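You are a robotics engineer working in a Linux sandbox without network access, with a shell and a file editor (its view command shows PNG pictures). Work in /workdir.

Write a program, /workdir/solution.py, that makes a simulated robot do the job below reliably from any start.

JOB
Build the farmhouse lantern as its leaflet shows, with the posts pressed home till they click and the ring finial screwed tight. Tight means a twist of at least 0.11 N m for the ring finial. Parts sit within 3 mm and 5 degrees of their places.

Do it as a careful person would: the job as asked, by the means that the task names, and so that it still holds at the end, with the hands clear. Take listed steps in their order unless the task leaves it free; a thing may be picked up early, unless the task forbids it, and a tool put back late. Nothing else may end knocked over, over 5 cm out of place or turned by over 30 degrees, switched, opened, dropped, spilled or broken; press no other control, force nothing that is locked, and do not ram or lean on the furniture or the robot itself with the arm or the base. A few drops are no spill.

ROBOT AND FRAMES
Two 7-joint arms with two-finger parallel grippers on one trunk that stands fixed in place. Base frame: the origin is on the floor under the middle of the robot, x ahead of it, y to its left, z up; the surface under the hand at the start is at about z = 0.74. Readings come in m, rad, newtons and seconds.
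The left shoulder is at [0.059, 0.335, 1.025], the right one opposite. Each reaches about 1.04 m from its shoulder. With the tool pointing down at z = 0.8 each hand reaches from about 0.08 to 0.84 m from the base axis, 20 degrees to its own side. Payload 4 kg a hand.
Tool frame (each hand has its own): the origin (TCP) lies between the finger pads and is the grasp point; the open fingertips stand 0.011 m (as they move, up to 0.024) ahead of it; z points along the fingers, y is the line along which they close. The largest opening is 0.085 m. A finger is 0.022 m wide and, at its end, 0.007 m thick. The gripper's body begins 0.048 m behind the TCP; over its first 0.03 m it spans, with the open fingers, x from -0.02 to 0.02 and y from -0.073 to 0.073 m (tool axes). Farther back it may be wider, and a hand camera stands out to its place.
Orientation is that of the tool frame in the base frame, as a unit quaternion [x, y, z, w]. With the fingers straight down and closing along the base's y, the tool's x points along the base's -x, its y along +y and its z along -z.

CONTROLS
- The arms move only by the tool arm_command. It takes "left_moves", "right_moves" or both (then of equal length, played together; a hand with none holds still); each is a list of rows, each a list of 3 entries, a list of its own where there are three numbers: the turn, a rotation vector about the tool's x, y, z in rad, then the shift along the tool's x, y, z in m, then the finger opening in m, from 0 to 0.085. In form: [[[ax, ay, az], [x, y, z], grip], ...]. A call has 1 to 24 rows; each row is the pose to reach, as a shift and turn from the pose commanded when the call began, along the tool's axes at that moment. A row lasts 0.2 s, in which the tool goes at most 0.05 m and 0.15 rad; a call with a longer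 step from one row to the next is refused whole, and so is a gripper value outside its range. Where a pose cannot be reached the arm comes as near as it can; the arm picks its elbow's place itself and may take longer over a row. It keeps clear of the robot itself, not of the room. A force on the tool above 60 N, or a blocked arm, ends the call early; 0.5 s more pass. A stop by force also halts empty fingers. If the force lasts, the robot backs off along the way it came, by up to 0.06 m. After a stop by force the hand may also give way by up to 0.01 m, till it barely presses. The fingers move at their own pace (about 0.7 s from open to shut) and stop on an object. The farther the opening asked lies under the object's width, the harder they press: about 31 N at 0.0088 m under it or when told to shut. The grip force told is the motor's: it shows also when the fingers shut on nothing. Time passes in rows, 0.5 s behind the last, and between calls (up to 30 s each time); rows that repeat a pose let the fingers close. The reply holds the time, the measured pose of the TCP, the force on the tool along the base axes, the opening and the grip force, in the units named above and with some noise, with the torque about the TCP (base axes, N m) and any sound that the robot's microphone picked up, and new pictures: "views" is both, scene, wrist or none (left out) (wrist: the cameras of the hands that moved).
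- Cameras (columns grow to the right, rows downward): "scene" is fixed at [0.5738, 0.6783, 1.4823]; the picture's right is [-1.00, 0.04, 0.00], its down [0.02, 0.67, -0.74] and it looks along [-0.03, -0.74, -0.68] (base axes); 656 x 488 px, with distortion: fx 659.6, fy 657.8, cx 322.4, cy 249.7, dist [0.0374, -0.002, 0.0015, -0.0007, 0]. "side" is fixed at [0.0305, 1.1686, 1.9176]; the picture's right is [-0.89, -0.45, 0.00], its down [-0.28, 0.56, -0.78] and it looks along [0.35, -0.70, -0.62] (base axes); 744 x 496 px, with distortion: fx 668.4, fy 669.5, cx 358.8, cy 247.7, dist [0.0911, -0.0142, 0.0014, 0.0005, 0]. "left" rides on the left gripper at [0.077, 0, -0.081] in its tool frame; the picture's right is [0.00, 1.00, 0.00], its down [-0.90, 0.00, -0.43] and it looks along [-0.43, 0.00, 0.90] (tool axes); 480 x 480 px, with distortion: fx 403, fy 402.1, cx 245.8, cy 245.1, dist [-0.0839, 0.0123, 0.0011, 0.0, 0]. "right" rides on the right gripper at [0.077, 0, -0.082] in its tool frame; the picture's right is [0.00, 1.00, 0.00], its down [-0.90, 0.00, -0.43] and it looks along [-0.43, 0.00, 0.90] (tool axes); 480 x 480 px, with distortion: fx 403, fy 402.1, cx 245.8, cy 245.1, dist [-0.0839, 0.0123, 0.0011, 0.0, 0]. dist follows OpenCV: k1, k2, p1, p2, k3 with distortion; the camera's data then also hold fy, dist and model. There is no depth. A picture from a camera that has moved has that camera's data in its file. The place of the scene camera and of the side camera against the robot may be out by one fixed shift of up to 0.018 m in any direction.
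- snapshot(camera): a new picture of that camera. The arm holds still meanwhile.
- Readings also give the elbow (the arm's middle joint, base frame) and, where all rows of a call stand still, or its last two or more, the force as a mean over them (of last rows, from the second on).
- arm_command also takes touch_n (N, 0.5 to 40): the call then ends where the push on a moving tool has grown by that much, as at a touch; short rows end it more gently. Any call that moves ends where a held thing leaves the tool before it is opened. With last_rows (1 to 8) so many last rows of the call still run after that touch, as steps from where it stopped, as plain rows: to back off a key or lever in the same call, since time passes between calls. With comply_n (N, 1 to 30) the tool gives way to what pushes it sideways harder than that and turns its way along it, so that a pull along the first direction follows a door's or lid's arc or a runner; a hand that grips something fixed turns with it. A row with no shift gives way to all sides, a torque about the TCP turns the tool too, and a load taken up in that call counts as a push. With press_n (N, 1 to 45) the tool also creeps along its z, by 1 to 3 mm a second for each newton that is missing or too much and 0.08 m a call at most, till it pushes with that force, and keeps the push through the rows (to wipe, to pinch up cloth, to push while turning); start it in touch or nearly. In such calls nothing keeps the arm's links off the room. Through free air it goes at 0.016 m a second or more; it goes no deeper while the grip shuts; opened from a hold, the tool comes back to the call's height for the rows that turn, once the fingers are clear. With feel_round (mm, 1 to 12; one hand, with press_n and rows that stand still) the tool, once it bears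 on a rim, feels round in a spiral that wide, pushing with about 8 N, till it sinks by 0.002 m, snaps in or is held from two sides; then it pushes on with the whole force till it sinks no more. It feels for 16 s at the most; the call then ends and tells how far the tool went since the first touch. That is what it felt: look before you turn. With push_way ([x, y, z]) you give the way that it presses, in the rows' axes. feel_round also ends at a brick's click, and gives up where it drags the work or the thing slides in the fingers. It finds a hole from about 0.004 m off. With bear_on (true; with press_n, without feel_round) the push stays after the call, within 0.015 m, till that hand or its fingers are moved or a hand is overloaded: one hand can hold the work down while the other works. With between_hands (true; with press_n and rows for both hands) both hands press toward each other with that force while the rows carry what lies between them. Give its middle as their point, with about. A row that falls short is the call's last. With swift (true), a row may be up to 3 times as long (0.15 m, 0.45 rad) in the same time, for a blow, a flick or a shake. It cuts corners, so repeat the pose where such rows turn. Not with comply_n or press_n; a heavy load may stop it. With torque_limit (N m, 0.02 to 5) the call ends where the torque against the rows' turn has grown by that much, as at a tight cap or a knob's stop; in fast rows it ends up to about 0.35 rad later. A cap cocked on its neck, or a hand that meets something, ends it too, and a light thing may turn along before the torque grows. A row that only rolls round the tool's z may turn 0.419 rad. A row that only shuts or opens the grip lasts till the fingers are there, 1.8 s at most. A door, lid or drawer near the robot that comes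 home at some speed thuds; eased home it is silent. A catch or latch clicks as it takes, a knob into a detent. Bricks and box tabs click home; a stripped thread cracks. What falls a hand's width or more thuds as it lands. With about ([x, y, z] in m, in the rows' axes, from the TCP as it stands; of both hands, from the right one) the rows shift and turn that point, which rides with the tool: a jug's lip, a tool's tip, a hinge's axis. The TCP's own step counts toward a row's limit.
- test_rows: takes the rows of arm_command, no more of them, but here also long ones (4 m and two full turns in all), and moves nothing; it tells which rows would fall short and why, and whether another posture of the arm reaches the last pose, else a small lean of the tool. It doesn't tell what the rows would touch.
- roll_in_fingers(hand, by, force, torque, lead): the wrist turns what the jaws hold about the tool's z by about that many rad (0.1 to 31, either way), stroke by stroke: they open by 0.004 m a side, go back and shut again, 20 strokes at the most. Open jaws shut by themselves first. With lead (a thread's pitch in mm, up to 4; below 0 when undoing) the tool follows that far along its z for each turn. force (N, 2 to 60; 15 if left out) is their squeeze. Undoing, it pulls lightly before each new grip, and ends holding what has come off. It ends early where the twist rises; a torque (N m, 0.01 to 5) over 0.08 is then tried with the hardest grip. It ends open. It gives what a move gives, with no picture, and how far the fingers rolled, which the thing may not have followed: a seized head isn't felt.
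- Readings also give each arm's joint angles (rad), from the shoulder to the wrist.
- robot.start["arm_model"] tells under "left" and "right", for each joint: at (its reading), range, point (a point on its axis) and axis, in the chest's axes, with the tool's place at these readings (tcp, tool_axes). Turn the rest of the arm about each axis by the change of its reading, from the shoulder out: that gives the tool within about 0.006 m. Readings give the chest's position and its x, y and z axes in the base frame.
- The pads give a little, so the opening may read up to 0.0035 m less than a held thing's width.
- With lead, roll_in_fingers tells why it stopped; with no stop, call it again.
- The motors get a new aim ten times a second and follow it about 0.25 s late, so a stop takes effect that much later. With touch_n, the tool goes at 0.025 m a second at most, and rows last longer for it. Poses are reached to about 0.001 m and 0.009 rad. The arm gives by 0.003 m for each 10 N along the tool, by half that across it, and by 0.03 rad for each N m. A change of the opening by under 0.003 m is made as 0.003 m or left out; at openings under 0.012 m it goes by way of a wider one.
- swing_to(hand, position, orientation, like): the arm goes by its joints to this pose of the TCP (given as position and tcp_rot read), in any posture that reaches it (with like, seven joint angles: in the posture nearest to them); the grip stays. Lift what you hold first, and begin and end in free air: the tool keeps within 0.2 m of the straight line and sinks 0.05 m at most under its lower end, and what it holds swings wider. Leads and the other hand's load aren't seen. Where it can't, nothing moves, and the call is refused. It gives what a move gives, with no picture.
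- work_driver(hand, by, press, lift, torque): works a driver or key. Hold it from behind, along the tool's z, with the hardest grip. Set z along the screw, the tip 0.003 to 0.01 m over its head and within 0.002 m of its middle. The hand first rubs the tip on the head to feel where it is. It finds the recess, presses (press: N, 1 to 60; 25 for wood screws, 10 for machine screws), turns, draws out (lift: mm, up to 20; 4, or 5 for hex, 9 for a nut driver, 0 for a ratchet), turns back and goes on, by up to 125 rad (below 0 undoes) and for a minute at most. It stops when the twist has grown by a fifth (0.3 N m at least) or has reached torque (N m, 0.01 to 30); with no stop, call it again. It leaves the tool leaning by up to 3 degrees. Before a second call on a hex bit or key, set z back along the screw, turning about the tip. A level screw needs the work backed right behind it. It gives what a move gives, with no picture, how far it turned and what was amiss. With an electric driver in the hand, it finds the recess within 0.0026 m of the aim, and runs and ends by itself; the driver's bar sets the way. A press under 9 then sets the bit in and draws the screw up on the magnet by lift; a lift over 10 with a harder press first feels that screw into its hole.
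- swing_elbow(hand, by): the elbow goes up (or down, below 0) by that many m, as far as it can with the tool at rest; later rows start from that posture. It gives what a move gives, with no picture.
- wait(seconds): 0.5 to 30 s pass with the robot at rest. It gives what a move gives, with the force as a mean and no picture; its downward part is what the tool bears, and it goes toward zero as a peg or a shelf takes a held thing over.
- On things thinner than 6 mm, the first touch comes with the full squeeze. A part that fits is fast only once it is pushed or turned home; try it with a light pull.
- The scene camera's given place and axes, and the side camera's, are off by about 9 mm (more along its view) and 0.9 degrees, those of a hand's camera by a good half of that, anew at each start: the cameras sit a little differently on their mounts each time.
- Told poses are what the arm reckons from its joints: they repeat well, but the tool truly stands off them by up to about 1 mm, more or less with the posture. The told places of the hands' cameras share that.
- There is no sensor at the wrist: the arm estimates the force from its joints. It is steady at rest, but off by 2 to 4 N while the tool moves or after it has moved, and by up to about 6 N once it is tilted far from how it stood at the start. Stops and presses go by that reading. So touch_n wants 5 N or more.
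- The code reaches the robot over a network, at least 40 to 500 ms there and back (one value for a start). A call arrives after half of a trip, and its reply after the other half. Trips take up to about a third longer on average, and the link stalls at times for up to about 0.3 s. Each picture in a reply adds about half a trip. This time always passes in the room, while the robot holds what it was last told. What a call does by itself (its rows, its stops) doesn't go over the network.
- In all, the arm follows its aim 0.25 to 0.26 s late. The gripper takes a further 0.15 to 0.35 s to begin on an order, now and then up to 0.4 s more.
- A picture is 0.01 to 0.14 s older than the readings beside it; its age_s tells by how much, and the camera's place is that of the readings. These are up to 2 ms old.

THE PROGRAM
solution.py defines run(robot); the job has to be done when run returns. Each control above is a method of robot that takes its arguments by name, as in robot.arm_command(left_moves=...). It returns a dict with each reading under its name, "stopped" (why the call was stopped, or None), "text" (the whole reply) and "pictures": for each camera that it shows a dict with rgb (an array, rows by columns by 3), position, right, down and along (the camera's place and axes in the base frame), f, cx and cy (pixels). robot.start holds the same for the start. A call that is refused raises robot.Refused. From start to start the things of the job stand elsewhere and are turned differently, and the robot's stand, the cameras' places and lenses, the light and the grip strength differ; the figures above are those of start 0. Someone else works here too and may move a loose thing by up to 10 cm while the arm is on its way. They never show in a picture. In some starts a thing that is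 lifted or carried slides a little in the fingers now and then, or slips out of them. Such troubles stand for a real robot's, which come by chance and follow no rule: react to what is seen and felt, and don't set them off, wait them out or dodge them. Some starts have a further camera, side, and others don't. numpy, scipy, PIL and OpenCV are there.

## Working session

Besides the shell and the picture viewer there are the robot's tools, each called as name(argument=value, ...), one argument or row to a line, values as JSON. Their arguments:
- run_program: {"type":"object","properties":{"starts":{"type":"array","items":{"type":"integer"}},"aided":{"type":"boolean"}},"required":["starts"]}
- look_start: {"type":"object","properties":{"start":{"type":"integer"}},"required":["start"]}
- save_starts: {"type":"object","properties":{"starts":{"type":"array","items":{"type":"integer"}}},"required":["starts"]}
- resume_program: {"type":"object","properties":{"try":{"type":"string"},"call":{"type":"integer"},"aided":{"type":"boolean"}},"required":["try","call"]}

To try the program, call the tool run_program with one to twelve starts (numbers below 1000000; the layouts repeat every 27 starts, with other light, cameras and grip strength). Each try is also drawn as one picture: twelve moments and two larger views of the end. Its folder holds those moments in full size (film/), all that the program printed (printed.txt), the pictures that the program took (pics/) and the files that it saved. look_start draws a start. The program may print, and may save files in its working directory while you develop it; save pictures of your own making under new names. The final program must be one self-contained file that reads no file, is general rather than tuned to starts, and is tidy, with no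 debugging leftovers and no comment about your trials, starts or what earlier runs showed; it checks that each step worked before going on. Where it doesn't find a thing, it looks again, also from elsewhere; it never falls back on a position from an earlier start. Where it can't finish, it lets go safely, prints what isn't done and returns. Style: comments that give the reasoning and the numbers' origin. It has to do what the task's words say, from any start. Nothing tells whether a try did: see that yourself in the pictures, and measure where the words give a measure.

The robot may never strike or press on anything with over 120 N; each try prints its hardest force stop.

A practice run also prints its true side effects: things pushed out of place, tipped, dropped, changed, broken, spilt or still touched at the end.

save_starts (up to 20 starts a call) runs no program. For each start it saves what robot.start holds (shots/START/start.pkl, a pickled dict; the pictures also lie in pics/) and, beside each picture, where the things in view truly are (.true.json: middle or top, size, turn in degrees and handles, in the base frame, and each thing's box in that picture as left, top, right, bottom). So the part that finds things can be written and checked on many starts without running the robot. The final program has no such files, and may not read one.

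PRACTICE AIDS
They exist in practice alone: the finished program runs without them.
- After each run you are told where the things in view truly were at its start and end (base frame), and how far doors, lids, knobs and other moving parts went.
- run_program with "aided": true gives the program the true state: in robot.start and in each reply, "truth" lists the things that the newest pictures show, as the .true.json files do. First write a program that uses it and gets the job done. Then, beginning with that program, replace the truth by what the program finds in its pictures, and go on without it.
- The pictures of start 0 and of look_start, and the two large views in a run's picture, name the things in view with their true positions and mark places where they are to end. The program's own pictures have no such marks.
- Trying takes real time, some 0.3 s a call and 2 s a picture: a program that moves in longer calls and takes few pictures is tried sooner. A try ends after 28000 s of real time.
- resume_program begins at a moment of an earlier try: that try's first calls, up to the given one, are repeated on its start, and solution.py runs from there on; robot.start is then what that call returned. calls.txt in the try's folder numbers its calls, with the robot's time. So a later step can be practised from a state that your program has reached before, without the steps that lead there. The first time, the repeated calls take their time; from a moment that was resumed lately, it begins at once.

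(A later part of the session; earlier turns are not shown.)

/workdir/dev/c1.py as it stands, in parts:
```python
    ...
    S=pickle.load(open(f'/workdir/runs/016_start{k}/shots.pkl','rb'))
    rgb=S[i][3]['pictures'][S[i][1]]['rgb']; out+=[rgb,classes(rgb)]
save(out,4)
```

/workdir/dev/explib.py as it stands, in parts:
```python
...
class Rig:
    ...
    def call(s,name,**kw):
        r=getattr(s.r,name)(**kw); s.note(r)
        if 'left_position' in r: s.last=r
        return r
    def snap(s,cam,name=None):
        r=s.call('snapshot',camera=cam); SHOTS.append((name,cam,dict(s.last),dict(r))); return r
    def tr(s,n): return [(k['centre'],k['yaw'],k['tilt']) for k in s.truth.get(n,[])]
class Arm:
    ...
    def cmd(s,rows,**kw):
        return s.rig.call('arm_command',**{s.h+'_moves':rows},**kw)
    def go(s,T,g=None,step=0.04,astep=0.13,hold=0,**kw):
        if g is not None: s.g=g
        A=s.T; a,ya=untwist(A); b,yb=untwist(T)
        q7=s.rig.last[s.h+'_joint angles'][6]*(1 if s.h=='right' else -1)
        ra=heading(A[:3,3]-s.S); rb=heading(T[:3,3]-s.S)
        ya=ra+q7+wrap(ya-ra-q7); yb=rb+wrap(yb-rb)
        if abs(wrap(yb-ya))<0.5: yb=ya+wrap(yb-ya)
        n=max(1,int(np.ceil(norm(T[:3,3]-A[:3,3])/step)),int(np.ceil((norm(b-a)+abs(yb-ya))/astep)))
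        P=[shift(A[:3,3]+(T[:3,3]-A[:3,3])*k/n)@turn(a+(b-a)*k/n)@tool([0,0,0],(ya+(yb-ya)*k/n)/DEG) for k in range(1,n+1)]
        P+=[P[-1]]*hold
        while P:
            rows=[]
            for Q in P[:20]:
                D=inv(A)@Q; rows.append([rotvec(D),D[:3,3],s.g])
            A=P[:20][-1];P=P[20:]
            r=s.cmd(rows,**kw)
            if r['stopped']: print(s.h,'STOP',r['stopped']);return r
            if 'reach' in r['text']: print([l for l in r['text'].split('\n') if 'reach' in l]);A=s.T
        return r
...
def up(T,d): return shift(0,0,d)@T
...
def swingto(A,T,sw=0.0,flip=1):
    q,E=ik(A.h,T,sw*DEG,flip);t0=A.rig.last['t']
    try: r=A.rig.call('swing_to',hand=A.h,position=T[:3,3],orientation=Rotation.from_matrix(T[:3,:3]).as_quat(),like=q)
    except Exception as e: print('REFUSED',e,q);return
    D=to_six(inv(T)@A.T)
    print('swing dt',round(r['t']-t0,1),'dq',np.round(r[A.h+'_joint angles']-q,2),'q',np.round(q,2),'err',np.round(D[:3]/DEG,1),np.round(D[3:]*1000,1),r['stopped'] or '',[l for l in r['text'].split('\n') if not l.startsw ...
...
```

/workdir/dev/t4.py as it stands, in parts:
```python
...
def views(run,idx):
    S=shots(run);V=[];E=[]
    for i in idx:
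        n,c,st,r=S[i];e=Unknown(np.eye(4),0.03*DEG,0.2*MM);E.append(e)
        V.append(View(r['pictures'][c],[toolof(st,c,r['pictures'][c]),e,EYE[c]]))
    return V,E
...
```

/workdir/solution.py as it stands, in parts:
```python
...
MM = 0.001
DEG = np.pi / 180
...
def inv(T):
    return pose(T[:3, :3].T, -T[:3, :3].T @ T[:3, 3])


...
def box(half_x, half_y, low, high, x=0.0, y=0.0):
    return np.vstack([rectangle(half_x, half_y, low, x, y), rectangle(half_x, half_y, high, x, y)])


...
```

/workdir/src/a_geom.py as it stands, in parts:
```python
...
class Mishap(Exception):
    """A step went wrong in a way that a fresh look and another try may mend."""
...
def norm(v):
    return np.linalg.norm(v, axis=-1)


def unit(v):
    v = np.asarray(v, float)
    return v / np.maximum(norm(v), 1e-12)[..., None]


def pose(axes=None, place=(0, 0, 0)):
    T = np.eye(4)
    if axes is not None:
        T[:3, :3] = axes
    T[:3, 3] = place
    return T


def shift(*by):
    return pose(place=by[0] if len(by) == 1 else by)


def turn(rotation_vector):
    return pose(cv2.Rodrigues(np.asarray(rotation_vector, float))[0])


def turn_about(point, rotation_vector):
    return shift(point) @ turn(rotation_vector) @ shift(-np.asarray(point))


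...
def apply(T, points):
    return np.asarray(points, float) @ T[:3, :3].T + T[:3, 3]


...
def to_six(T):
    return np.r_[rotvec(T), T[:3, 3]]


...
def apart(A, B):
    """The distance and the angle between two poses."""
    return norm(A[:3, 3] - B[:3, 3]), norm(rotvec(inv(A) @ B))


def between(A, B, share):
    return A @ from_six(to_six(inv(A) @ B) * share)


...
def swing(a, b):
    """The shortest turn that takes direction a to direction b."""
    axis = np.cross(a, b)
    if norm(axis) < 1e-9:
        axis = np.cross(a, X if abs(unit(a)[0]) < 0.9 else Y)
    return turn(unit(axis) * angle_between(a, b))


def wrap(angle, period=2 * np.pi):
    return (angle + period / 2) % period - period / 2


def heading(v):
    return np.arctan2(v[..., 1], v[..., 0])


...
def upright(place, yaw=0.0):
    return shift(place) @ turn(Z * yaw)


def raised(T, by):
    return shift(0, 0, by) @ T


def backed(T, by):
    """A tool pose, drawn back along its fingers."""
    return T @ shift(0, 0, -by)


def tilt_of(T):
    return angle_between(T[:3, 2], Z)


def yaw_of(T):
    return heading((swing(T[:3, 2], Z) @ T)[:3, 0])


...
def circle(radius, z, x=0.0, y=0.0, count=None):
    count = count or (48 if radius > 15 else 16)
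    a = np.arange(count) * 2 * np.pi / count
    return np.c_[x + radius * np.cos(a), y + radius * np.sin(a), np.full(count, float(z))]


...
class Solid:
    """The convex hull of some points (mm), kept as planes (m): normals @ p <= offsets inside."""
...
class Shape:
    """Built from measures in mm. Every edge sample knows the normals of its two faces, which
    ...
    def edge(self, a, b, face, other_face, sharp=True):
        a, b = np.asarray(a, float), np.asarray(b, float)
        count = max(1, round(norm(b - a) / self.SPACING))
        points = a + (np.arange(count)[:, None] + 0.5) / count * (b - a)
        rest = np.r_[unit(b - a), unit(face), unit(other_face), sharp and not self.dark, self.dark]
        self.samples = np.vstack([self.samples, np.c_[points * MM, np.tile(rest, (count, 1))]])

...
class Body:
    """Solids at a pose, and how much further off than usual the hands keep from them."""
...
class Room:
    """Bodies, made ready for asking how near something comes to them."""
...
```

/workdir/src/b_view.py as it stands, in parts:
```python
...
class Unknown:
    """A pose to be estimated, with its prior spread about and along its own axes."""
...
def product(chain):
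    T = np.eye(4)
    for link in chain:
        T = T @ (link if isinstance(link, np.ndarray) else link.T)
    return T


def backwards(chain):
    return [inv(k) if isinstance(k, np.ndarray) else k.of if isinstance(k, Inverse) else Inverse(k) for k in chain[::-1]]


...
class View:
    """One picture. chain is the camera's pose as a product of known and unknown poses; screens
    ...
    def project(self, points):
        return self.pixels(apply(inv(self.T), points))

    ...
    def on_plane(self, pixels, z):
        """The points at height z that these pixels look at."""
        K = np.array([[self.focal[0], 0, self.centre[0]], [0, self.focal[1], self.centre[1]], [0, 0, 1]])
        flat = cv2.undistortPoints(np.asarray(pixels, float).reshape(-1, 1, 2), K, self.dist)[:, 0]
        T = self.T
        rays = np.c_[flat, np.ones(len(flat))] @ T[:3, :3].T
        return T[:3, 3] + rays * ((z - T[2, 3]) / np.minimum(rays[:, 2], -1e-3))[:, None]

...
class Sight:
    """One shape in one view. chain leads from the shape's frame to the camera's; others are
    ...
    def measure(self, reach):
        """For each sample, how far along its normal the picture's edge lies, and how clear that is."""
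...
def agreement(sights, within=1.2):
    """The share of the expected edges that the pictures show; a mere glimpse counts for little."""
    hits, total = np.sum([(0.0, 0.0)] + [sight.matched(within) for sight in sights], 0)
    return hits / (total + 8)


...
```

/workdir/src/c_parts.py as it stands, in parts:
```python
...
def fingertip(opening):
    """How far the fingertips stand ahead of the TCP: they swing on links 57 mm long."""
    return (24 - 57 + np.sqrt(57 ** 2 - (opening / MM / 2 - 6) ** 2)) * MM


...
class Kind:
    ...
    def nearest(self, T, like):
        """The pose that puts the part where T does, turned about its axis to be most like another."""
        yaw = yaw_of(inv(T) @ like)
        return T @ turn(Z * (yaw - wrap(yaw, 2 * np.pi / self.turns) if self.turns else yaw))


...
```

View /workdir/tmp/a.png

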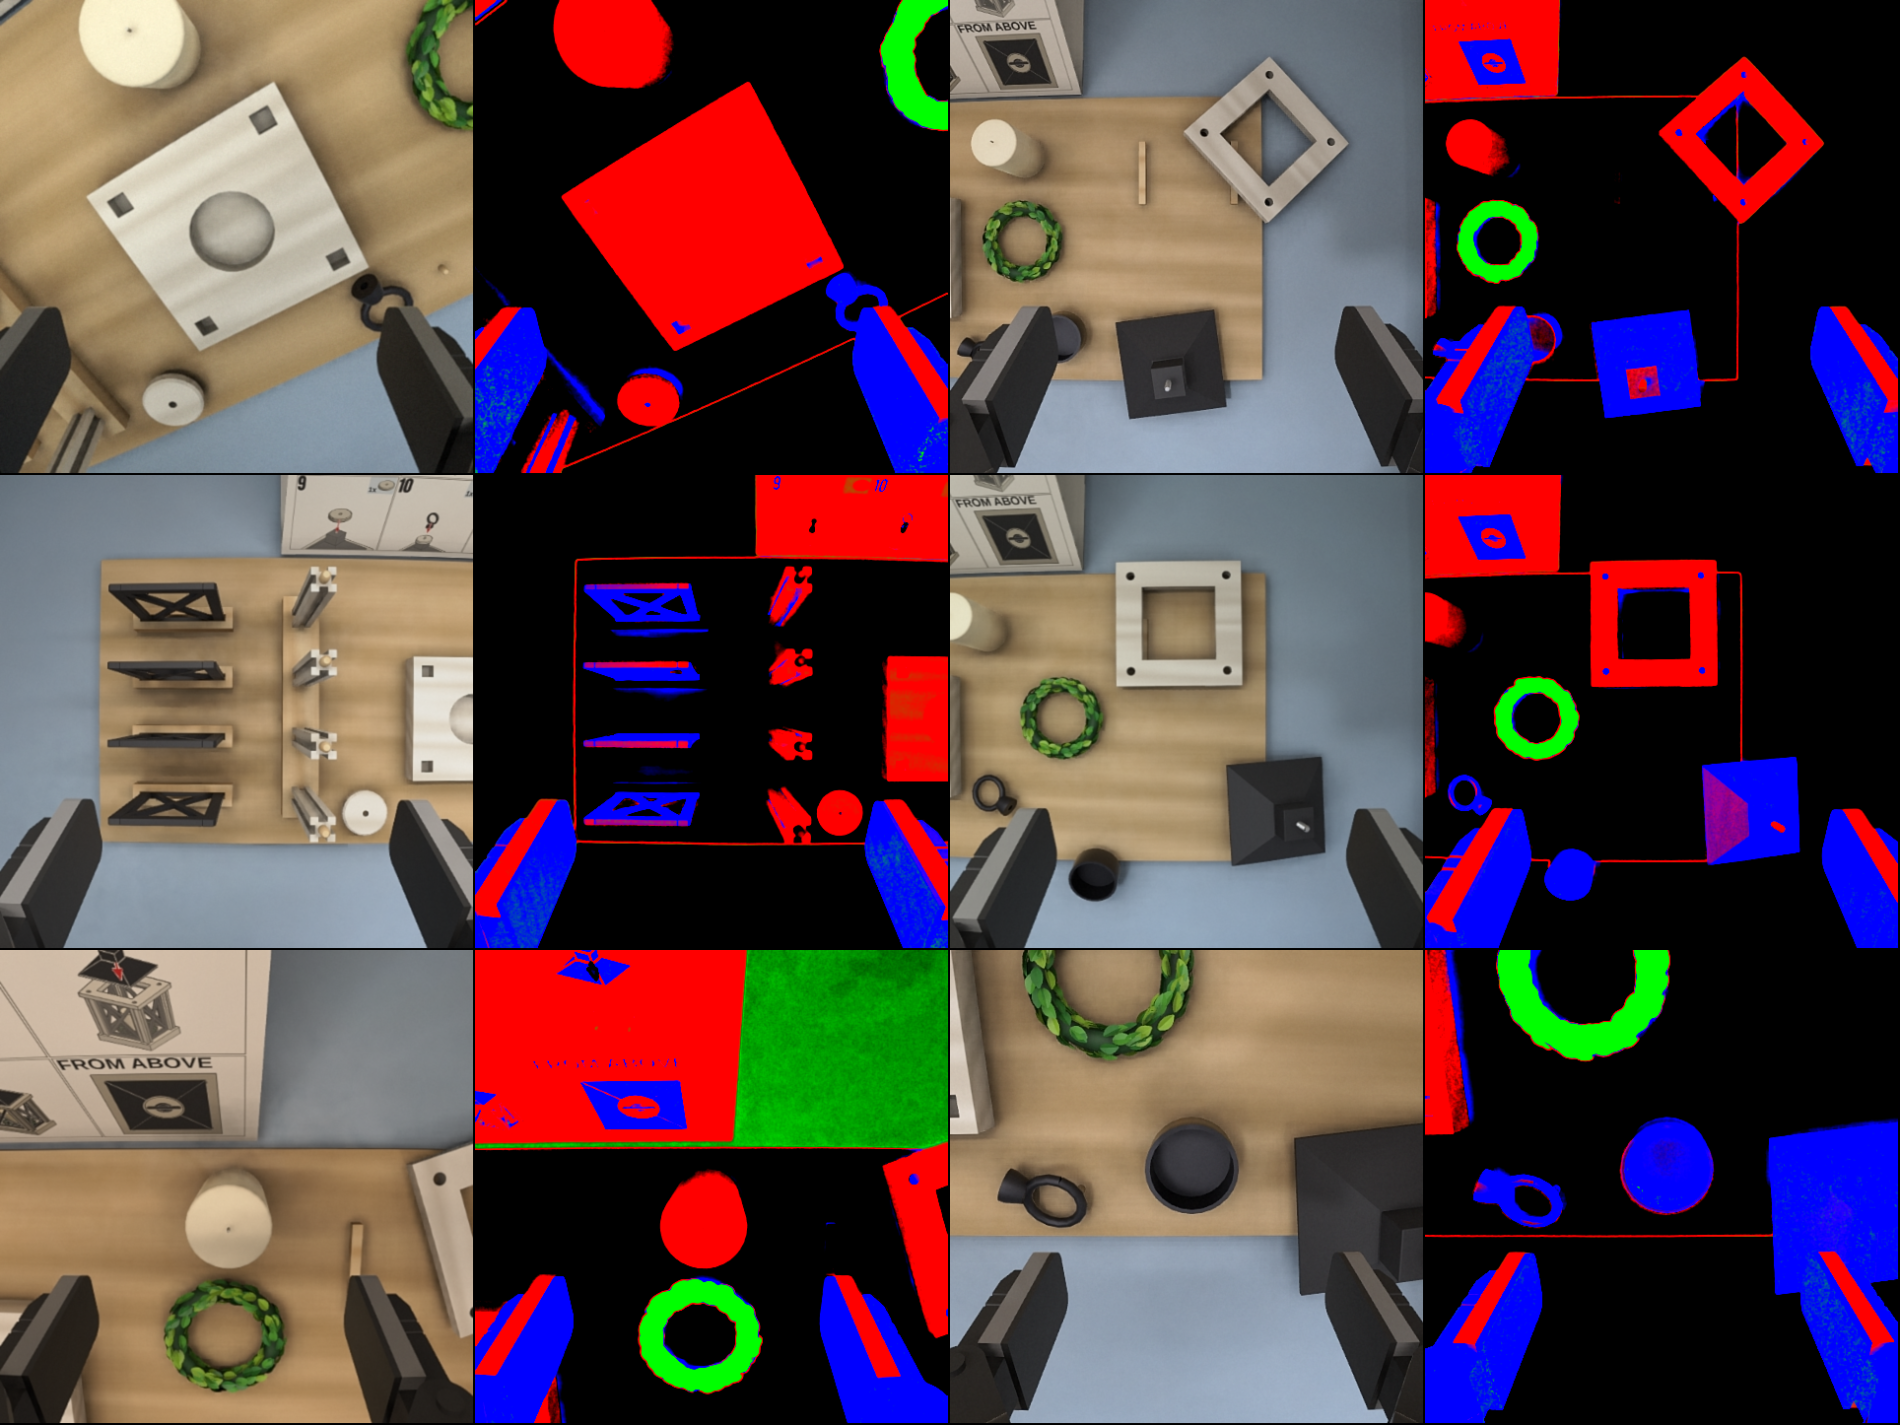

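```bash
cd /workdir; cat > src/d_arm.py <<'EOF'


# ------------------------------------------------------------------------------------------
# The arms
# ------------------------------------------------------------------------------------------

WIDE_OPEN = 0.085


@lru_cache(maxsize=None)
def finger_solids(opening_mm):
    """Both fingers with their links, pads first, in the tool's frame (from side views of a hand)."""
    half, tip = opening_mm / 2, fingertip(opening_mm * MM) / MM
    knuckle, heel = (half + 7.5, tip - 44.5), (half + 25.5, tip - 51)
    crank = np.array([56.9, -65.2]) + np.array([5.2, -24.4]) * opening_mm / 85

    def link(half_x, side, *joints):
        return Solid([(x, side * (y + dy), z + dz) for x in (half_x, -half_x) for y, z in joints
                      for dy, dz, _ in circle(6, 0, count=6)])

    solids = [Solid(box(11, 3.5, tip - 37.5, tip, 0, side * (half + 3.5))) for side in (1, -1)]
    for side in (1, -1):
        solids += [Solid(box(10.5, 3, tip - 40, tip - 6, 0, side * (half + 10))), link(14, side, knuckle, heel),
                   link(19.5, side, knuckle, (13.2, -77.5)), link(14, side, heel, crank), link(19.5, side, crank, (30, -84))]
    return solids


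PALM = [Solid(box(20, 22, -60, -48), box(20, 42, -96, -75)),
        Solid(circle(39, -250, count=12), circle(39, -95, count=12)),
        Solid(box(15, 23, -117, -78, -40)),
        Solid([(x, y, z) for y in (15, -15) for x, z in ((37, -125), (37, -112), (64, -90), (89, -79), (100, -101), (75, -115))]),
        Solid(box(26, 47, -163, -134, 56))]


def hand_solids(opening):
    return finger_solids(int(round(opening / MM))) + PALM


def tool_pose(place, yaw, lean):
    """Fingers down, the camera on the side that yaw points to, the fingers tipped that way by lean."""
    return upright(place, yaw) @ turn(X * np.pi) @ turn(Y * lean)


class Arm:
    """The geometry of one arm: a ball joint at the shoulder, an elbow and a ball joint at the
    wrist. The real one has offsets of some mm, which is near enough to choose postures by."""

    GIRTH = 0.05
    SWIVELS = np.array([0, 25, -20]) * DEG   # the elbow, outward from straight above

    def __init__(self, start, name):
        model = start["arm_model"][name]
        joints = np.array(model["point"] + [model["tcp"]])
        self.side = 1 if name == "left" else -1
        self.shoulder = np.array(start["chest position"]) + [joints[0, 0], joints[0, 1], joints[1, 2]]
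        self.upper, self.fore, self.wrist = norm(np.diff(joints[1::2], axis=0))
        # The last 6 mm of the full stretch take the elbow through 15 degrees; it lags there.
        self.reach = self.upper + self.fore - 0.007
        self.limits = np.array(model["range"])[:, 1]
        self.signs = np.array([-1, 1, 1, 1, 1, 1, 1] if name == "left" else [1, 1, -1, 1, -1, 1, -1])
        self.links = [[Solid(circle(self.GIRTH / MM, -40, count=8), circle(self.GIRTH / MM, length / MM + 40, count=8))]
                      for length in (self.upper, self.fore, 0.03)]

    def forward(self, joints):
        """For rows of joint angles: the places of shoulder, elbow and wrist, and the tool's pose."""
        t = np.atleast_2d(joints) * self.signs
        upper = Rotation.from_euler("ZY", t[:, :2])
        fore = upper * Rotation.from_euler("ZY", t[:, 2:4])
        hand = fore * Rotation.from_euler("ZYZ", t[:, 4:] + [0, 0, np.pi])
        elbow = self.shoulder + upper.apply(Z) * self.upper
        wrist = elbow + fore.apply(Z) * self.fore
        tools = np.tile(np.eye(4), (len(t), 1, 1))
        tools[:, :3, :3], tools[:, :3, 3] = hand.as_matrix(), wrist + hand.apply(Z) * self.wrist
        return np.stack([np.broadcast_to(self.shoulder, elbow.shape), elbow, wrist], 1), tools

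    def backward(self, tools, swivel, flip):
        """Joint angles for tool poses, and how far the wrist is from the shoulder."""
        span = tools[:, :3, 3] - tools[:, :3, 2] * self.wrist - self.shoulder
        stretch, along = norm(span), unit(span)
        ahead = np.minimum((self.upper ** 2 - self.fore ** 2 + stretch ** 2) / (2 * stretch), self.upper - 1e-5)[:, None]
        above = unit(Z - along * along[:, 2:])
        outward = np.cross(above, along) * self.side
        elbow = ahead * along + np.sqrt(self.upper ** 2 - ahead ** 2) * (np.cos(swivel) * above + np.sin(swivel) * outward)
        back = np.where((elbow[:, :2] * along[:, :2]).sum(1) < 0, -1, 1)
        first = np.c_[heading(elbow * back[:, None]), back * np.arccos(unit(elbow)[:, 2])]
        upper = Rotation.from_euler("ZY", first)
        f = upper.inv().apply(unit(span - elbow))
        second = np.c_[heading(f), np.arccos(np.clip(f[:, 2], -1, 1))]
        M = (upper * Rotation.from_euler("ZY", second)).inv().as_matrix() @ tools[:, :3, :3]
        third = np.c_[heading(M[:, :, 2] * flip), flip * np.arccos(np.clip(M[:, 2, 2], -1, 1)),
                      np.arctan2(-flip * M[:, 2, 1], flip * M[:, 2, 0])]
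        return np.c_[first, second, third] * self.signs, stretch

    def strain(self, joints, stretch):
        """How awkward postures are. Near a joint's end, at full stretch and where two axes line
        up, straight moves make the elbow wander off or fall short."""
        q = np.abs(joints)
        cost = ((q[:, 2] / 1.2) ** 2 + (q[:, 4] / 1.8) ** 2 + (q[:, 6] / 2.1) ** 4 + (q[:, 5] / 1.9) ** 8
                + 3 * np.exp(-(q[:, 5] / 0.3) ** 2) + 0.7 * np.exp(-(q[:, 1] / 0.15) ** 2)
                + (np.maximum(stretch - self.reach + 0.04, 0) / 0.028) ** 2)
        return np.where((q > self.limits - 0.12).any(1) | (stretch > self.reach + 1e-4), np.inf, cost)

    def postures(self, tools):
        """For each tool pose the least awkward joint angles, and their strain (inf: out of reach)."""
        tools = np.reshape(tools, (-1, 4, 4))
        ways = [self.backward(tools, swivel, flip) for swivel in self.SWIVELS for flip in (1, -1)]
        costs = np.array([self.strain(*way) for way in ways]) + np.repeat(np.abs(self.SWIVELS), 2)[:, None]
        best = costs.argmin(0), np.arange(len(tools))
        return np.array([way[0] for way in ways])[best], costs[best]

    def following(self, tool, joints):
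        """The joint angles that a straight move from this posture to a pose nearby ends in, or None."""
        (shoulder, elbow, wrist), = self.forward(joints)[0]
        along = unit(wrist - shoulder)
        above = unit(Z - along * along[2])
        swivel = np.arctan2((elbow - shoulder) @ np.cross(above, along) * self.side, (elbow - shoulder) @ above)
        ways = [self.backward(tool[None], swivel, flip) for flip in (1, -1)]
        q, stretch = min(ways, key=lambda way: norm(way[0][0] - joints))
        return q[0] if np.isfinite(self.strain(q, stretch)[0]) and np.abs(q[0] - joints).max() < 1.2 else None

    def eased(self, tool, pivot, most):
        """The tool pose, leant about a point toward the shoulder as far as its reach asks for."""
        span = backed(tool, self.wrist)[:3, 3] - self.shoulder
        axis = np.cross(span, span + self.shoulder - pivot)
        lean = (norm(span) - self.reach + 0.5 * MM) * norm(span) / max(norm(axis), 1e-6)
        return tool if lean <= 0 else turn_about(pivot, unit(axis) * min(1.05 * lean, most)) @ tool

    def balls(self, places, tool):
        """Centres of balls that fill the arm from above the shoulder to the hand."""
        stops = np.vstack([places, backed(tool, self.wrist - 0.06)[:3, 3]])
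        return np.vstack([np.linspace(a, b, n) for a, b, n in zip(stops, stops[1:], (9, 7, 2))])[2:]

    def limbs(self, joints, tool, opening, padding=0.0):
        """The bodies of the arm and the hand in a posture."""
        stops = np.vstack([self.forward(joints)[0][0], tool[:3, 3]])
        return [Body(hand_solids(opening), tool, padding)] + [
            Body(link, shift(a) @ swing(Z, b - a), padding) for link, a, b in zip(self.links, stops, stops[1:])]


class Robot:
    """The line to the robot: the newest readings, and what the microphone has picked up."""

    def __init__(self, robot):
        self.robot, self.readings, self.clicks = robot, robot.start, 0
        self.hands = Hand(self, "left"), Hand(self, "right")

    def call(self, control, **arguments):
        try:
            reply = getattr(self.robot, control)(**arguments)
        except self.robot.Refused as refusal:
            raise Mishap(f"{control} was refused: {refusal}") from refusal
        if "left_position" in reply:
            self.readings = reply
        heard = [line for line in reply["text"].splitlines() if line.startswith("heard")]
        self.clicks += any("snap" in line or "click" in line for line in heard)
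        return reply


class Hand(Arm):
    """One arm as it stands, with its camera, and the ways to move it."""

    def __init__(self, line, name):
        start = line.readings
        super().__init__(start, name)
        self.line, self.name = line, name
        self.order = WIDE_OPEN
        self.load = None
        self.lens = start["pictures"][name]
        self.told_mount = inv(self.T) @ camera_pose(self.lens)
        self.mount = self.told_mount

    def reading(self, what):
        return np.array(self.line.readings[f"{self.name}_{what}"])

    @property
    def T(self):
        return pose(Rotation.from_quat(self.reading("tcp_rot")).as_matrix(), self.reading("position"))

    @property
    def joints(self):
        return self.reading("joint angles")

    @property
    def opening(self):
        return float(self.reading("opening"))

    @property
    def other(self):
        return next(hand for hand in self.line.hands if hand is not self)

    def bodies(self, padding=0.0):
        return self.limbs(self.joints, self.T, self.opening, padding)

    def view(self, picture):
        """The camera's axes are told to one more decimal than the tool's, so they give the turn."""
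        tool = pose(camera_pose(picture)[:3, :3] @ self.told_mount[:3, :3].T, self.T[:3, 3])
        view = View(picture, [tool, self.mount], [Body(finger_solids(int(round(self.opening / MM))), tool)] + self.other.bodies())
        view.hand = self
        return view

    def look(self):
        return self.view(self.line.call("snapshot", camera=self.name)["pictures"][self.name])

    def outcome(self, reply):
        """True if the move ended at the touch or the twist that was asked for; other stops raise."""
        stopped = reply["stopped"] or ""
        if stopped and "asked" not in stopped:
            raise Mishap(stopped)
        if self.load and self.opening < self.load.width - 4.5 * MM:
            raise Mishap(f"the {self.load.kind.name} has slipped out")
        return bool(stopped)

    def play(self, poses, **options):
        """Go through these poses, one a row. Rows count from the commanded pose; taking the
        measured one for it makes each call undo the error that the last one has left."""
        origin = self.T
        for first in range(0, len(poses), 24):
            steps = [to_six(inv(origin) @ T) for T in poses[first:first + 24]]
            rows = [[step[:3].tolist(), step[3:].tolist(), self.order] for step in steps]
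            if self.outcome(self.line.call("arm_command", **{f"{self.name}_moves": rows}, **options)):
                return True
            origin = poses[first:first + 24][-1]
        return False

    def glide(self, *stops, step=0.02, turn_step=0.08, **options):
        """Straight lines through these poses, so far and so much round in each row."""
        poses = [self.T]
        for stop in stops:
            start = poses[-1]
            distance, angle = apart(start, stop)
            count = max(1, int(np.ceil(max(distance / step, angle / turn_step))))
            poses += [between(start, stop, (k + 1) / count) for k in range(count)]
        return self.play(poses[1:], **options)

    def grip(self, opening):
        self.order = float(np.clip(opening, 0.0, WIDE_OPEN))
        self.play([self.T])

    def swing_to(self, T, joints):
        quaternion = Rotation.from_matrix(T[:3, :3]).as_quat()
        self.outcome(self.line.call("swing_to", hand=self.name, position=T[:3, 3].tolist(),
                                    orientation=quaternion.tolist(), like=joints.tolist()))


def camera_pose(picture):
    u, _, v = np.linalg.svd(np.c_[picture["right"], picture["down"], picture["along"]])
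    return pose(u @ v, picture["position"])
EOF
cat > src/e_find.py <<'EOF'


# ------------------------------------------------------------------------------------------
# Finding parts by their colour and their silhouette
# ------------------------------------------------------------------------------------------

def ramp(x, zero, one):
    return np.clip((x - zero) / (one - zero), 0, 1)


def colours(view):
    """How white, black and green each pixel is, from 0 to 1. Hue and brightness are taken as
    logarithms against the wooden board in the same picture, which cancels the camera's cast
    and exposure. Against the board the table is 0.65 less warm and the white parts 0.35 less."""
    r, g, b = np.log(view.image + 6).transpose(2, 0, 1)
    warm, red, light = r - b, r - g, (r + g + b) / 3
    lit = light > np.percentile(light, 90) - 0.9
    wood = lit & (warm > 0.33) & (red > 0.1)
    ground = wood | (lit & (warm < -0.08))
    green = ramp(g - np.maximum(r, b), 0.0, 0.1) * ramp(g - (r + b) / 2, 0.1, 0.18)
    warm = warm - (np.median(warm[wood]) if wood.mean() > 0.03 else 0.48)
    red = red - (np.median(red[wood]) if wood.mean() > 0.03 else 0.17)
    light = light - np.median(light[ground] if ground.mean() > 0.05 else light[lit])
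    no_wood, no_table = ramp(red, -0.035, -0.075), ramp(warm, -0.56, -0.47)
    # Black faces that mirror the lamps are nearly as bright as the table in the shade.
    black = np.maximum(ramp(light, -0.85, -1.15), no_wood * ramp(light, -0.42 + 0.15 * no_table, -0.62 + 0.15 * no_table))
    white = no_wood * no_table * ramp(light, -0.8, -0.55)
    return {"white": white * (1 - green), "black": black * (1 - green), "green": green}


def silhouette(view, solids, T, size, corner=(0, 0), scale=1.0):
    """A mask of the pixels that solids cover, in a window of the picture at some scale."""
    mask = np.zeros((size[1], size[0]), np.uint8)
    points = apply(inv(view.T) @ T, np.vstack([solid.corners for solid in solids]))
    pixels = np.round(((view.pixels(points) + 0.5 - corner) * scale - 0.5) * 8).astype(np.int32)
    first = 0
    for solid in solids:
        these = slice(first, first + len(solid.corners))
        first = these.stop
        if points[these, 2].max() > 0.01:
            cv2.fillConvexPoly(mask, cv2.convexHull(pixels[these]), 1, cv2.LINE_8, 3)
    return mask


def grown(mask, by):
    return cv2.dilate(mask, cv2.getStructuringElement(cv2.MORPH_ELLIPSE, (2 * by + 1, 2 * by + 1)))


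class Scan:
    """What one view says about a colour: +1 where it shows, -1 where it doesn't, and 0 where
    the robot or a body that is accounted for may hide it."""

    GRAIN = 1.5 * MM   # the size of a pixel at which silhouettes are compared

    def __init__(self, view, colour, bodies):
        if not hasattr(view, "colours"):
            view.colours = colours(view)
        self.view = view
        covered = sum(silhouette(view, body.solids, body.T, view.size) for body in view.screens + list(bodies))
        self.known = 1 - grown((covered + np.zeros(view.size[::-1], np.uint8) > 0).astype(np.uint8), 2).astype(np.float32)
        self.signs = (2 * view.colours[colour] - 1).astype(np.float32) * self.known

    def window(self, image, corner, size, scale):
        M = np.array([[1, 0, corner[0] * scale], [0, 1, corner[1] * scale]]) / scale + [[0, 0, 0.5 / scale - 0.5]] * 2
        return cv2.warpAffine(image, M, tuple(size), flags=cv2.INTER_LINEAR | cv2.WARP_INVERSE_MAP)

    def template(self, shape, T):
        """Weights that sum to 1/2 inside the silhouette and to -1/2 in a band round it."""
        points = apply(inv(self.view.T) @ T, shape.corners)
        pixels = self.view.pixels(points)
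        if points[:, 2].min() < 0.03 or (pixels.max(0) < 0).any() or (pixels.min(0) > self.view.size).any():
            return None
        scale = min(1.0, points[:, 2].mean() / self.view.focal[0] / self.GRAIN)
        corner = pixels.min(0) - 6 / scale
        size = (np.ptp(pixels, axis=0) * scale + 12).astype(int)
        inner = silhouette(self.view, shape.solids, T, size, corner, scale)
        band = grown(inner, 4) - grown(inner, 1)
        return (inner / inner.sum() - band / band.sum()).astype(np.float32) / 2, corner, size, scale

    def verdict(self, shape, T):
        """How well the silhouette fits (1 at best), and the share of it that could be seen."""
        made = self.template(shape, T)
        if made is None:
            return 0.0, 0.0
        weights, *frame = made
        return float((weights * self.window(self.signs, *frame)).sum()), float((np.abs(weights) * self.window(self.known, *frame)).sum())

    def slide(self, shape, T, reach):
        """The best score within reach of a pose, sliding on the level, and the pose that has it."""
        made = self.template(shape, T)
        if made is None:
            return 0.0, T
        weights, corner, size, scale = made
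        rim = int(reach / self.GRAIN)
        area = self.window(self.signs, corner - rim / scale, size + 2 * rim, scale)
        _, score, _, best = cv2.minMaxLoc(cv2.matchTemplate(area, weights, cv2.TM_CCORR))
        middle = apply(T, shape.middle)
        moved = self.view.on_plane(self.view.project(middle) + (np.array(best) - rim) / scale, middle[2])[0]
        return score, shift(moved - middle) @ T

    def promising(self, shape, T, reach):
        """Whether there is enough of the colour near a pose to make up half the silhouette."""
        made = self.template(shape, T)
        if made is None:
            return False
        weights, corner, size, scale = made
        rim = int(reach / self.GRAIN) + (size.max() - size) // 2
        return (self.window(self.signs, corner - rim / scale, size + 2 * rim, scale) > 0).sum() > 0.45 * (weights > 0).sum()


def verdict(scans, shape, T):
    """The silhouette's fit over several views. What is less than 0.8 in sight loses in proportion."""
    scores, shares = np.array([scan.verdict(shape, T) for scan in scans]).T
    return float(scores @ shares / max(shares @ shares, 0.8 * shares.max(), 1e-6)), float(shares.max())
EOF
cat > src/f_scene.py <<'EOF'


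# ------------------------------------------------------------------------------------------
# What is known of the table
# ------------------------------------------------------------------------------------------

class Part:
    """One part. Its pose is kept relative to its host: the hand that holds it, the base that it
    is fitted to, or nothing while it lies loose."""

    def __init__(self, kind, T):
        self.kind, self.host, self.local = kind, None, T
        self.width = 0.0

    @property
    def T(self):
        return self.local if self.host is None else self.host.T @ self.local

    @property
    def middle(self):
        return apply(self.T, self.kind.shape.middle)

    def pass_to(self, host):
        self.local = self.T if host is None else inv(host.T) @ self.T
        self.host = host

    def body(self):
        return Body(self.kind.shape.solids, self.T)


def board_shape():
    """Origin: the middle of the top face. Its rear edge merges with the leaflet's foot."""
    s = Shape()
    s.solid(box(165, 420, -9, 0))
    s.edge((-165, -420, 0), (-165, 420, 0), Z, -X)
    for side in (1, -1):
        s.edge((-165, side * 420, 0), (165, side * 420, 0), Z, side * Y)
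    return s


BOARD = board_shape()
# Round the board: the table, the leaflet on its stand behind it, and the wall to its right.
TABLE = [Solid(box(520, 900, -60, -9))]
LEAFLET = [Solid(box(100, 215, -9, -3, 268), box(15, 215, 250, 260, 353))]
WALL = [Solid(box(1000, 50, -100, 1500, 0, -660))]
TRUNK = [Solid(box(200, 450, 0, 900))]
# The racks hold posts and panels by their lowest 16 mm, and the disc lies on a block.
STANDS = {POST: [Solid(box(18, 18, -16, 0))], PANEL: [Solid(box(12, 55, 0, 15))], DISC: [Solid(box(14, 14, -8, 0))]}
LIFTED = {POST: 4 * MM, DISC: 8 * MM}
KIT = [(FRAME, 1), (ROOF, 1), (WREATH, 1), (CANDLE, 1), (PANEL, 4), (POST, 4), (HOLDER, 1), (DISC, 1), (FINIAL, 1)]


def shaken(view, turn_sigma=0.08 * DEG, shift_sigma=0.6 * MM):
    """A view's chain with the error of the arm's told pose as an unknown."""
    return [view.chain[0], Unknown(np.eye(4), turn_sigma, shift_sigma)] + view.chain[1:]


class Scene:
    SURE = 0.55   # silhouettes of parts in place score 0.7 to 1, chance fits up to about 0.45
    CELL = 0.05

    def __init__(self, table_height):
        self.board = shift(0.6, 0, table_height + 9 * MM)
        self.base = None
        self.parts, self.stands = [], []

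    def loose(self, kind=None):
        return [p for p in self.parts if p.host is None and p is not self.base and kind in (None, p.kind)]

    def fitted(self, *kinds):
        return [p for p in self.parts if p.host is self.base and p.kind in kinds]

    def missing(self):
        return [kind for kind, count in KIT if sum(p.kind is kind for p in self.parts) < count]

    def others(self, *but):
        return [p.body() for p in self.parts if p not in but]

    def furniture(self):
        return self.stands + [Body(TABLE + BOARD.solids, self.board), Body(LEAFLET, self.board, 8 * MM),
                              Body(WALL, self.board, 20 * MM), Body(TRUNK, np.eye(4))]

    def scans(self, views, kind, *but):
        known = self.others(*but) + ([Body(LEAFLET, self.board)] if self.base else [])
        return [Scan(view, kind.colour, known) for view in views]

    def resting(self, kind, T):
        """The pose, moved up or down to lie on the board or the table."""
        corners = apply(T, kind.shape.corners)
        on_board = (np.abs(apply(inv(self.board), corners)[:, :2]) < BOARD.corners.max(0)[:2]).all(1) | (self.base is None)
        lift = (self.board[2, 3] - np.where(on_board, 0, 9 * MM) - corners[:, 2]).max()
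        return raised(T, lift + (LIFTED.get(kind, 0) if tilt_of(T) < 0.3 else 0))

    def guesses(self, kind, scans, rests, centre, radius):
        """Where the silhouettes of a kind fit the views best, over all places and turns."""
        shape, found = kind.shape, []
        steps = np.arange(-radius, radius + 1e-6, self.CELL)
        cells = [centre + [x, y, 0] for x in steps for y in steps if 0.25 < centre[0] + x < self.board[0, 3] + 0.35]
        for rest in rests:
            lying = rest @ shift(-shape.middle)
            period = 2 * np.pi if tilt_of(rest) > 0.3 else 2 * np.pi / kind.turns if kind.turns else 1e-3
            # Turn in steps that move the outermost point by 5 mm.
            count = int(np.ceil(period * norm(apply(lying, shape.corners)[:, :2]).max() / (5 * MM)))
            for cell in cells:
                first = self.resting(kind, upright(cell) @ lying)
                for scan in scans:
                    if scan.promising(shape, first, 0.6 * self.CELL):
                        turned = [turn_about(cell, Z * period * k / count) @ first for k in range(count)]
                        found += sorted((scan.slide(shape, T, 0.6 * self.CELL) for T in turned), key=lambda f: -f[0])[:2]
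        distinct = []
        for score, T in sorted(found, key=lambda f: -f[0]):
            if score > 0.25 and all(not self.alike(kind, T, other) for other in distinct):
                distinct.append(T)
        return distinct

    @staticmethod
    def alike(kind, A, B, distance=8 * MM, angle=20 * DEG):
        return norm(apply(A, kind.shape.middle) - apply(B, kind.shape.middle)) < distance and apart(kind.nearest(A, B), B)[1] < angle

    def refine(self, kind, T, views, but=(), spread=5 * MM, lean=6 * DEG):
        """Fit a loose part's edges, starting from a guess. Returns its pose and the agreement."""
        middle = apply(T, kind.shape.middle)
        moved = Unknown(shift(middle), [lean, lean, 10 * DEG], [spread, spread, 2.5 * MM])
        chain = [moved, shift(-middle) @ T]
        others = self.others(*but)
        sights = [Sight(view, kind.shape, backwards(shaken(view)) + chain, others) for view in views]
        sights = [sight for sight in sights if len(sight.samples) > 10]
        if not sights:
            return T, 0.0
        first = np.clip(max(1.2 * spread * s.view.focal[0] / norm(s.view.T[:3, 3] - middle) for s in sights), 4, 20)
        fit(sights, np.geomspace(first, 1.5, 8))
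        return product(chain), agreement(sights, 1.5)

    def seek(self, kind, views, count=1, centre=None, radius=0.65, fallen=False, but=()):
        """The poses of up to so many parts of a kind that the views show and nothing accounts for."""
        rests = kind.rests if fallen or kind is FINIAL else kind.rests[:1]
        scans = self.scans(views, kind, *but)
        centre = self.board[:3, 3] if centre is None else centre
        judged = []
        for T in self.guesses(kind, scans, rests, centre, radius)[:2 * count + 3]:
            T, edges = self.refine(kind, self.resting(kind, T), views, but)
            score, _ = verdict(scans, kind.shape, T)
            if score > self.SURE and edges > 0.35:
                judged.append((score + edges, T))
        found = []
        for _, T in sorted(judged, key=lambda j: -j[0]):
            if all(Room([Body(kind.shape.solids, other)]).gap(kind.shape.solids, T, MM) > -MM for other in found):
                found.append(T)
        return found[:count]

    def take_stock(self, views, fallen=False):
        """Add the parts that are missing and that the views show. Large ones go first, so that
        their pixels are accounted for before the small ones are looked for."""
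        for kind, count in KIT:
            lacking = count - sum(p.kind is kind for p in self.parts)
            if lacking:
                self.parts += [Part(kind, T) for T in self.seek(kind, views, lacking, fallen=fallen)]

    def calibrate(self, views):
        """Fit the base and both cameras' mounts together. Each view alone would let a mount's
        error pass for a shift of the base; views from several sides tell the two apart."""
        base = Unknown(self.base.T, [0.1 * DEG, 0.1 * DEG, 3 * DEG], [10 * MM, 10 * MM, 3 * MM])
        mounts = {view.hand: Unknown(view.hand.mount, 0.6 * DEG, 6 * MM) for view in views}
        for view in views:
            view.chain[1] = mounts[view.hand]
        sights = [Sight(view, BASE.shape, backwards(shaken(view, 0.03 * DEG, 0.3 * MM)) + [base]) for view in views]
        fit(sights, (20, 16, 12, 8, 6, 4, 3, 2, 2, 1.5))
        for view in views:
            view.hand.mount = view.chain[1] = mounts[view.hand].T
        self.base.local = base.T
        return agreement(sights)

    def find_board(self, views):
        """The base stands near the middle of the board, squared to it."""
        board = Unknown(upright(self.base.T[:3, 3] - 24 * MM * Z, wrap(yaw_of(self.base.T), np.pi / 2)) @ shift(20 * MM * X),
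                        [1e-4, 1e-4, 3 * DEG], [20 * MM, 20 * MM, 1e-4])
        fit([Sight(view, BOARD, backwards(shaken(view)) + [board]) for view in views], (25, 18, 12, 8, 5, 3, 2))
        self.board = board.T
EOF
cat > dev/h.py <<'EOF'
import sys,pickle,glob,time
import numpy as np
np.set_printoptions(precision=3,suppress=True,linewidth=170)
for _f in sorted(glob.glob('/workdir/src/[a-z]_*.py')): exec(compile(open(_f).read(),_f,'exec'),globals())
from PIL import Image
def six(T): s=to_six(T); return np.r_[s[:3]/DEG,s[3:]/MM]
def draw(view,sights,scale=2,crop=None,gamma=0.8,rgb=None):
    im=(255*((view.picture['rgb'] if rgb is None else rgb)/255.)**gamma).astype(np.uint8)
    im=cv2.resize(im,None,fx=scale,fy=scale,interpolation=cv2.INTER_CUBIC)
    pts=[]
    for s in sights:
        if s.view is not view or not len(s.samples): continue
        s.measure(2.2)
        for a,o,c in zip(s.at,s.offset,s.clear):
            col=(0,255,0) if abs(o)<1.2 and c>0.25 else (255,0,0)
            cv2.circle(im,tuple(np.round(((a+0.5)*scale-0.5)*16).astype(int)),12,col,-1,cv2.LINE_AA,4)
        pts.append(s.at)
    if crop=='auto' and pts:
        p=np.vstack(pts);lo=np.maximum(p.min(0)-12,0).astype(int);hi=(p.max(0)+12).astype(int);crop=(lo[0],lo[1],hi[0],hi[1])
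    if crop and crop!='auto': im=im[crop[1]*scale:crop[3]*scale,crop[0]*scale:crop[2]*scale]
    return im
def save(ims,cols=None,path='/workdir/tmp/a.png',maxw=1900):
    cols=cols or len(ims); rows=[]
    for k in range(0,len(ims),cols):
        r=ims[k:k+cols];H=max(o.shape[0] for o in r)
        rows.append(np.hstack([np.pad(o,((0,H-o.shape[0]+2),(0,2),(0,0))) for o in r]))
    W=max(r.shape[1] for r in rows)
    M=np.vstack([np.pad(r,((0,0),(0,W-r.shape[1]),(0,0))) for r in rows])
    f=min(1,maxw/M.shape[1],1500/M.shape[0])
    if f<1: M=cv2.resize(M,None,fx=f,fy=f,interpolation=cv2.INTER_AREA)
    Image.fromarray(M).save(path)
class Still:
    Refused=RuntimeError
    def __init__(s,start): s.start=start
TRUE={'base':'lantern base','candle holder':'candle holder','wreath':'boxwood candle ring','candle':'pillar candle','post':'corner post','panel':'cross panel','top frame':'top frame','roof':'lantern roof','disc':'roof disc','ring finial':'ring finial'}
def versus(kind,T,truth):
    c=apply(T,kind.shape.middle);L=[t for t in truth if t['name']==TRUE[kind.name]]
    if not L: return 'no truth'
    t=min(L,key=lambda t:norm(np.array(t['centre'])-c))
    return f"{kind.name:13s} d {np.round((c-t['centre'])*1000,1)} tilt {tilt_of(T)/DEG:.1f}/{t['tilt']} yaw {wrap(yaw_of(T)/DEG-t['yaw'],90) if kind.turns else 0:.1f}"
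EOF
cat > dev/d1.py <<'EOF'
exec(open('/workdir/dev/h.py').read())
out=[]
for k in eval(sys.argv[1]):
    S=pickle.load(open(f'/workdir/runs/016_start{k}/shots.pkl','rb'))
    line=Robot(Still(S[0][2]));H={h.name:h for h in line.hands};V=[];truth=[]
    for n,c,st,r in S[:10]:
        line.readings=st;V.append(H[c].view(r['pictures'][c]));truth+=r['truth']
    for h in line.hands:
        q=h.joints;print(six(inv(h.T)@h.forward(q)[1][0]),h.postures(h.T)[0]-q,h.following(h.T,q)-q)
    sc=Scene(0.74);t=time.time()
    f=sc.seek(BASE,V[2:4]);print(versus(BASE,f[0],truth),time.time()-t)
    sc.base=Part(BASE,f[0]);sc.parts.append(sc.base)
    print('cal',sc.calibrate(V),versus(BASE,sc.base.T,truth),time.time()-t)
    sc.find_board(V);print('board',six(inv(sc.base.T)@sc.board),time.time()-t)
    W=[V[i] for i in (2,3,6,9)]
    for kind,count in KIT:
        t=time.time();F=sc.seek(kind,W,count);print(kind.name,len(F),round(time.time()-t,1))
        for T in F:
            print('   ',versus(kind,T,truth),np.round(verdict(sc.scans(W,kind),kind.shape,T),2),round(sc.refine(kind,T,W)[1],2))
        sc.parts+=[Part(kind,T) for T in F]
    for v in W[1:]: out.append(draw(v,[Sight(v,p.kind.shape,[inv(v.T)@p.T],sc.others(p)) for p in sc.parts]))
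save(out,3)
EOF
python3 dev/d1.py "[100,103]"
```

```text
[ 0.062  0.03   0.102 -4.133 -2.408 -3.499] [[-0.397 -0.006 -0.499 -0.013  0.155 -0.003 -0.136]] [-0.022  0.012 -0.026 -0.013  0.    -0.    -0.006]
[ 0.055  0.062  0.067 -1.836  2.139 -1.586] [[-0.168  0.002 -0.225 -0.007  0.086  0.001 -0.073]] [ 0.     0.007 -0.005 -0.007  0.004  0.002 -0.007]
base          d [2.5 9.9 7. ] tilt 1.9/0 yaw 0.1 4.5529539585113525
cal 0.9882016901519167 base          d [ 0.1  0.9 -0.7] tilt 1.1/0 yaw -0.0 4.7640814781188965
board [ -1.078   0.395   0.027  20.119  -0.11  -24.137] 4.897871971130371
top frame 1 1.7
    top frame     d [ 0.6  0.4 -0.2] tilt 8.3/8 yaw 0.4 [0.93 1.  ] 0.96
roof 1 1.1
    roof          d [ 0.   0.  -0.6] tilt 0.0/0 yaw 0.1 [0.94 1.  ] 0.83
wreath 1 0.3
    wreath        d [ 0.  -0.4  2.9] tilt 2.0/0 yaw 0.0 [0.9 1. ] 0.75
candle 1 0.4
    candle        d [ 0.3  0.4 -1. ] tilt 0.5/0 yaw 0.0 [0.69 1.  ] 0.85
panel 4 2.7
    panel         d [ 0.7  1.5 -0.7] tilt 0.6/0 yaw -0.3 [0.8 1. ] 0.74
    panel         d [-0.1  1.6 -1.4] tilt 0.1/0 yaw 0.3 [0.75 1.  ] 0.76
    panel         d [ 1.4  1.4 -2.6] tilt 0.2/0 yaw -0.3 [0.74 1.  ] 0.75
    panel         d [ 0.   2.  -1.2] tilt 0.3/0 yaw -0.2 [0.78 1.  ] 0.66
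post 4 0.8
    post          d [-0.5  0.7 -2.7] tilt 0.2/0 yaw -0.0 [0.74 1.  ] 0.93
    post          d [ 0.1  0.8 -2. ] tilt 0.3/0 yaw -0.4 [0.74 1.  ] 0.88
    post          d [ 1.   0.2 -3. ] tilt 0.2/0 yaw -0.5 [0.63 1.  ] 0.91
    post          d [ 5.2 -1.7 -1.5] tilt 0.5/0 yaw -9.5 [0.58 1.  ] 0.6
candle holder 1 0.3
    candle holder d [-0.3  0.3 -1.8] tilt 1.5/0 yaw 0.0 [0.82 1.  ] 0.85
disc 1 0.2
    disc          d [-0.7  0.5 -1.8] tilt 2.9/0 yaw 0.0 [0.93 1.  ] 0.83
ring finial 1 0.6
    ring finial   d [ 0.   0.8 -1.5] tilt 101.2/99 yaw -0.0 [0.69 1.  ] 0.9
[-0.018 -0.037  0.017 -3.243 -2.587 -3.871] [[-0.3   -0.013 -0.461 -0.012  0.238  0.005 -0.175]] [-0.009  0.012 -0.011 -0.012  0.001 -0.001 -0.005]
[-0.031 -0.017  0.098 -0.965  1.325 -1.026] [[-0.073  0.001 -0.115 -0.002  0.061 -0.005 -0.044]] [ 0.002  0.003 -0.001 -0.002  0.001 -0.001 -0.001]
base          d [-0.5 -5.1  6.5] tilt 0.5/0 yaw 0.0 2.540444850921631
cal 0.9971690445662043 base          d [ 0.8  0.2 -0.2] tilt 0.2/0 yaw 0.1 2.7373998165130615
board [  0.199   0.059  -0.031  20.194   0.083 -24.066] 2.874352216720581
top frame 1 1.2
    top frame     d [ 1.5 -0.  -1.9] tilt 0.1/0 yaw -0.3 [0.94 1.  ] 0.96
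roof 1 0.9
    roof          d [ 1.3 -0.7  0.7] tilt 10.3/10 yaw 0.5 [0.94 1.  ] 0.81
wreath 1 0.3
    wreath        d [ 0.8 -0.3  1.7] tilt 1.3/0 yaw 0.0 [0.88 1.  ] 0.75
candle 1 0.4
    candle        d [ 1.3  0.8 -2.3] tilt 0.0/0 yaw 0.0 [0.66 0.92] 0.85
panel 4 2.7
    panel         d [-0.2  0.9 -0.9] tilt 0.4/0 yaw 0.2 [0.75 1.  ] 0.74
    panel         d [ 2.2  0.9 -4. ] tilt 0.1/0 yaw -0.1 [0.7 1. ] 0.77
    panel         d [ 1.3  0.4 -2.5] tilt 0.2/0 yaw 0.1 [0.75 1.  ] 0.71
    panel         d [ 0.6  0.3 -1.8] tilt 0.1/0 yaw 0.1 [0.75 1.  ] 0.58
post 4 1.1
    post          d [ 0.6  0.1 -1.2] tilt 0.2/0 yaw -0.3 [0.73 1.  ] 0.95
    post          d [ 0.4 -0.  -1.1] tilt 0.0/0 yaw 1.1 [0.7 1. ] 0.92
    post          d [ 0.6  0.1 -0.7] tilt 0.1/0 yaw 0.8 [0.69 1.  ] 0.86
    post          d [-0.8  1.2  1.6] tilt 0.0/0 yaw -1.6 [0.58 0.98] 0.86
candle holder 1 0.2
    candle holder d [ 0.2 -0.6  1.9] tilt 11.2/15 yaw 0.0 [0.77 1.  ] 0.73
disc 1 0.3
    disc          d [ 0.6  0.2 -0.1] tilt 1.8/0 yaw 0.0 [0.94 0.99] 0.77
ring finial 1 1.5
    ring finial   d [-0.2 -0.9 -1.3] tilt 100.9/99 yaw 0.1 [0.69 1.  ] 0.95
```

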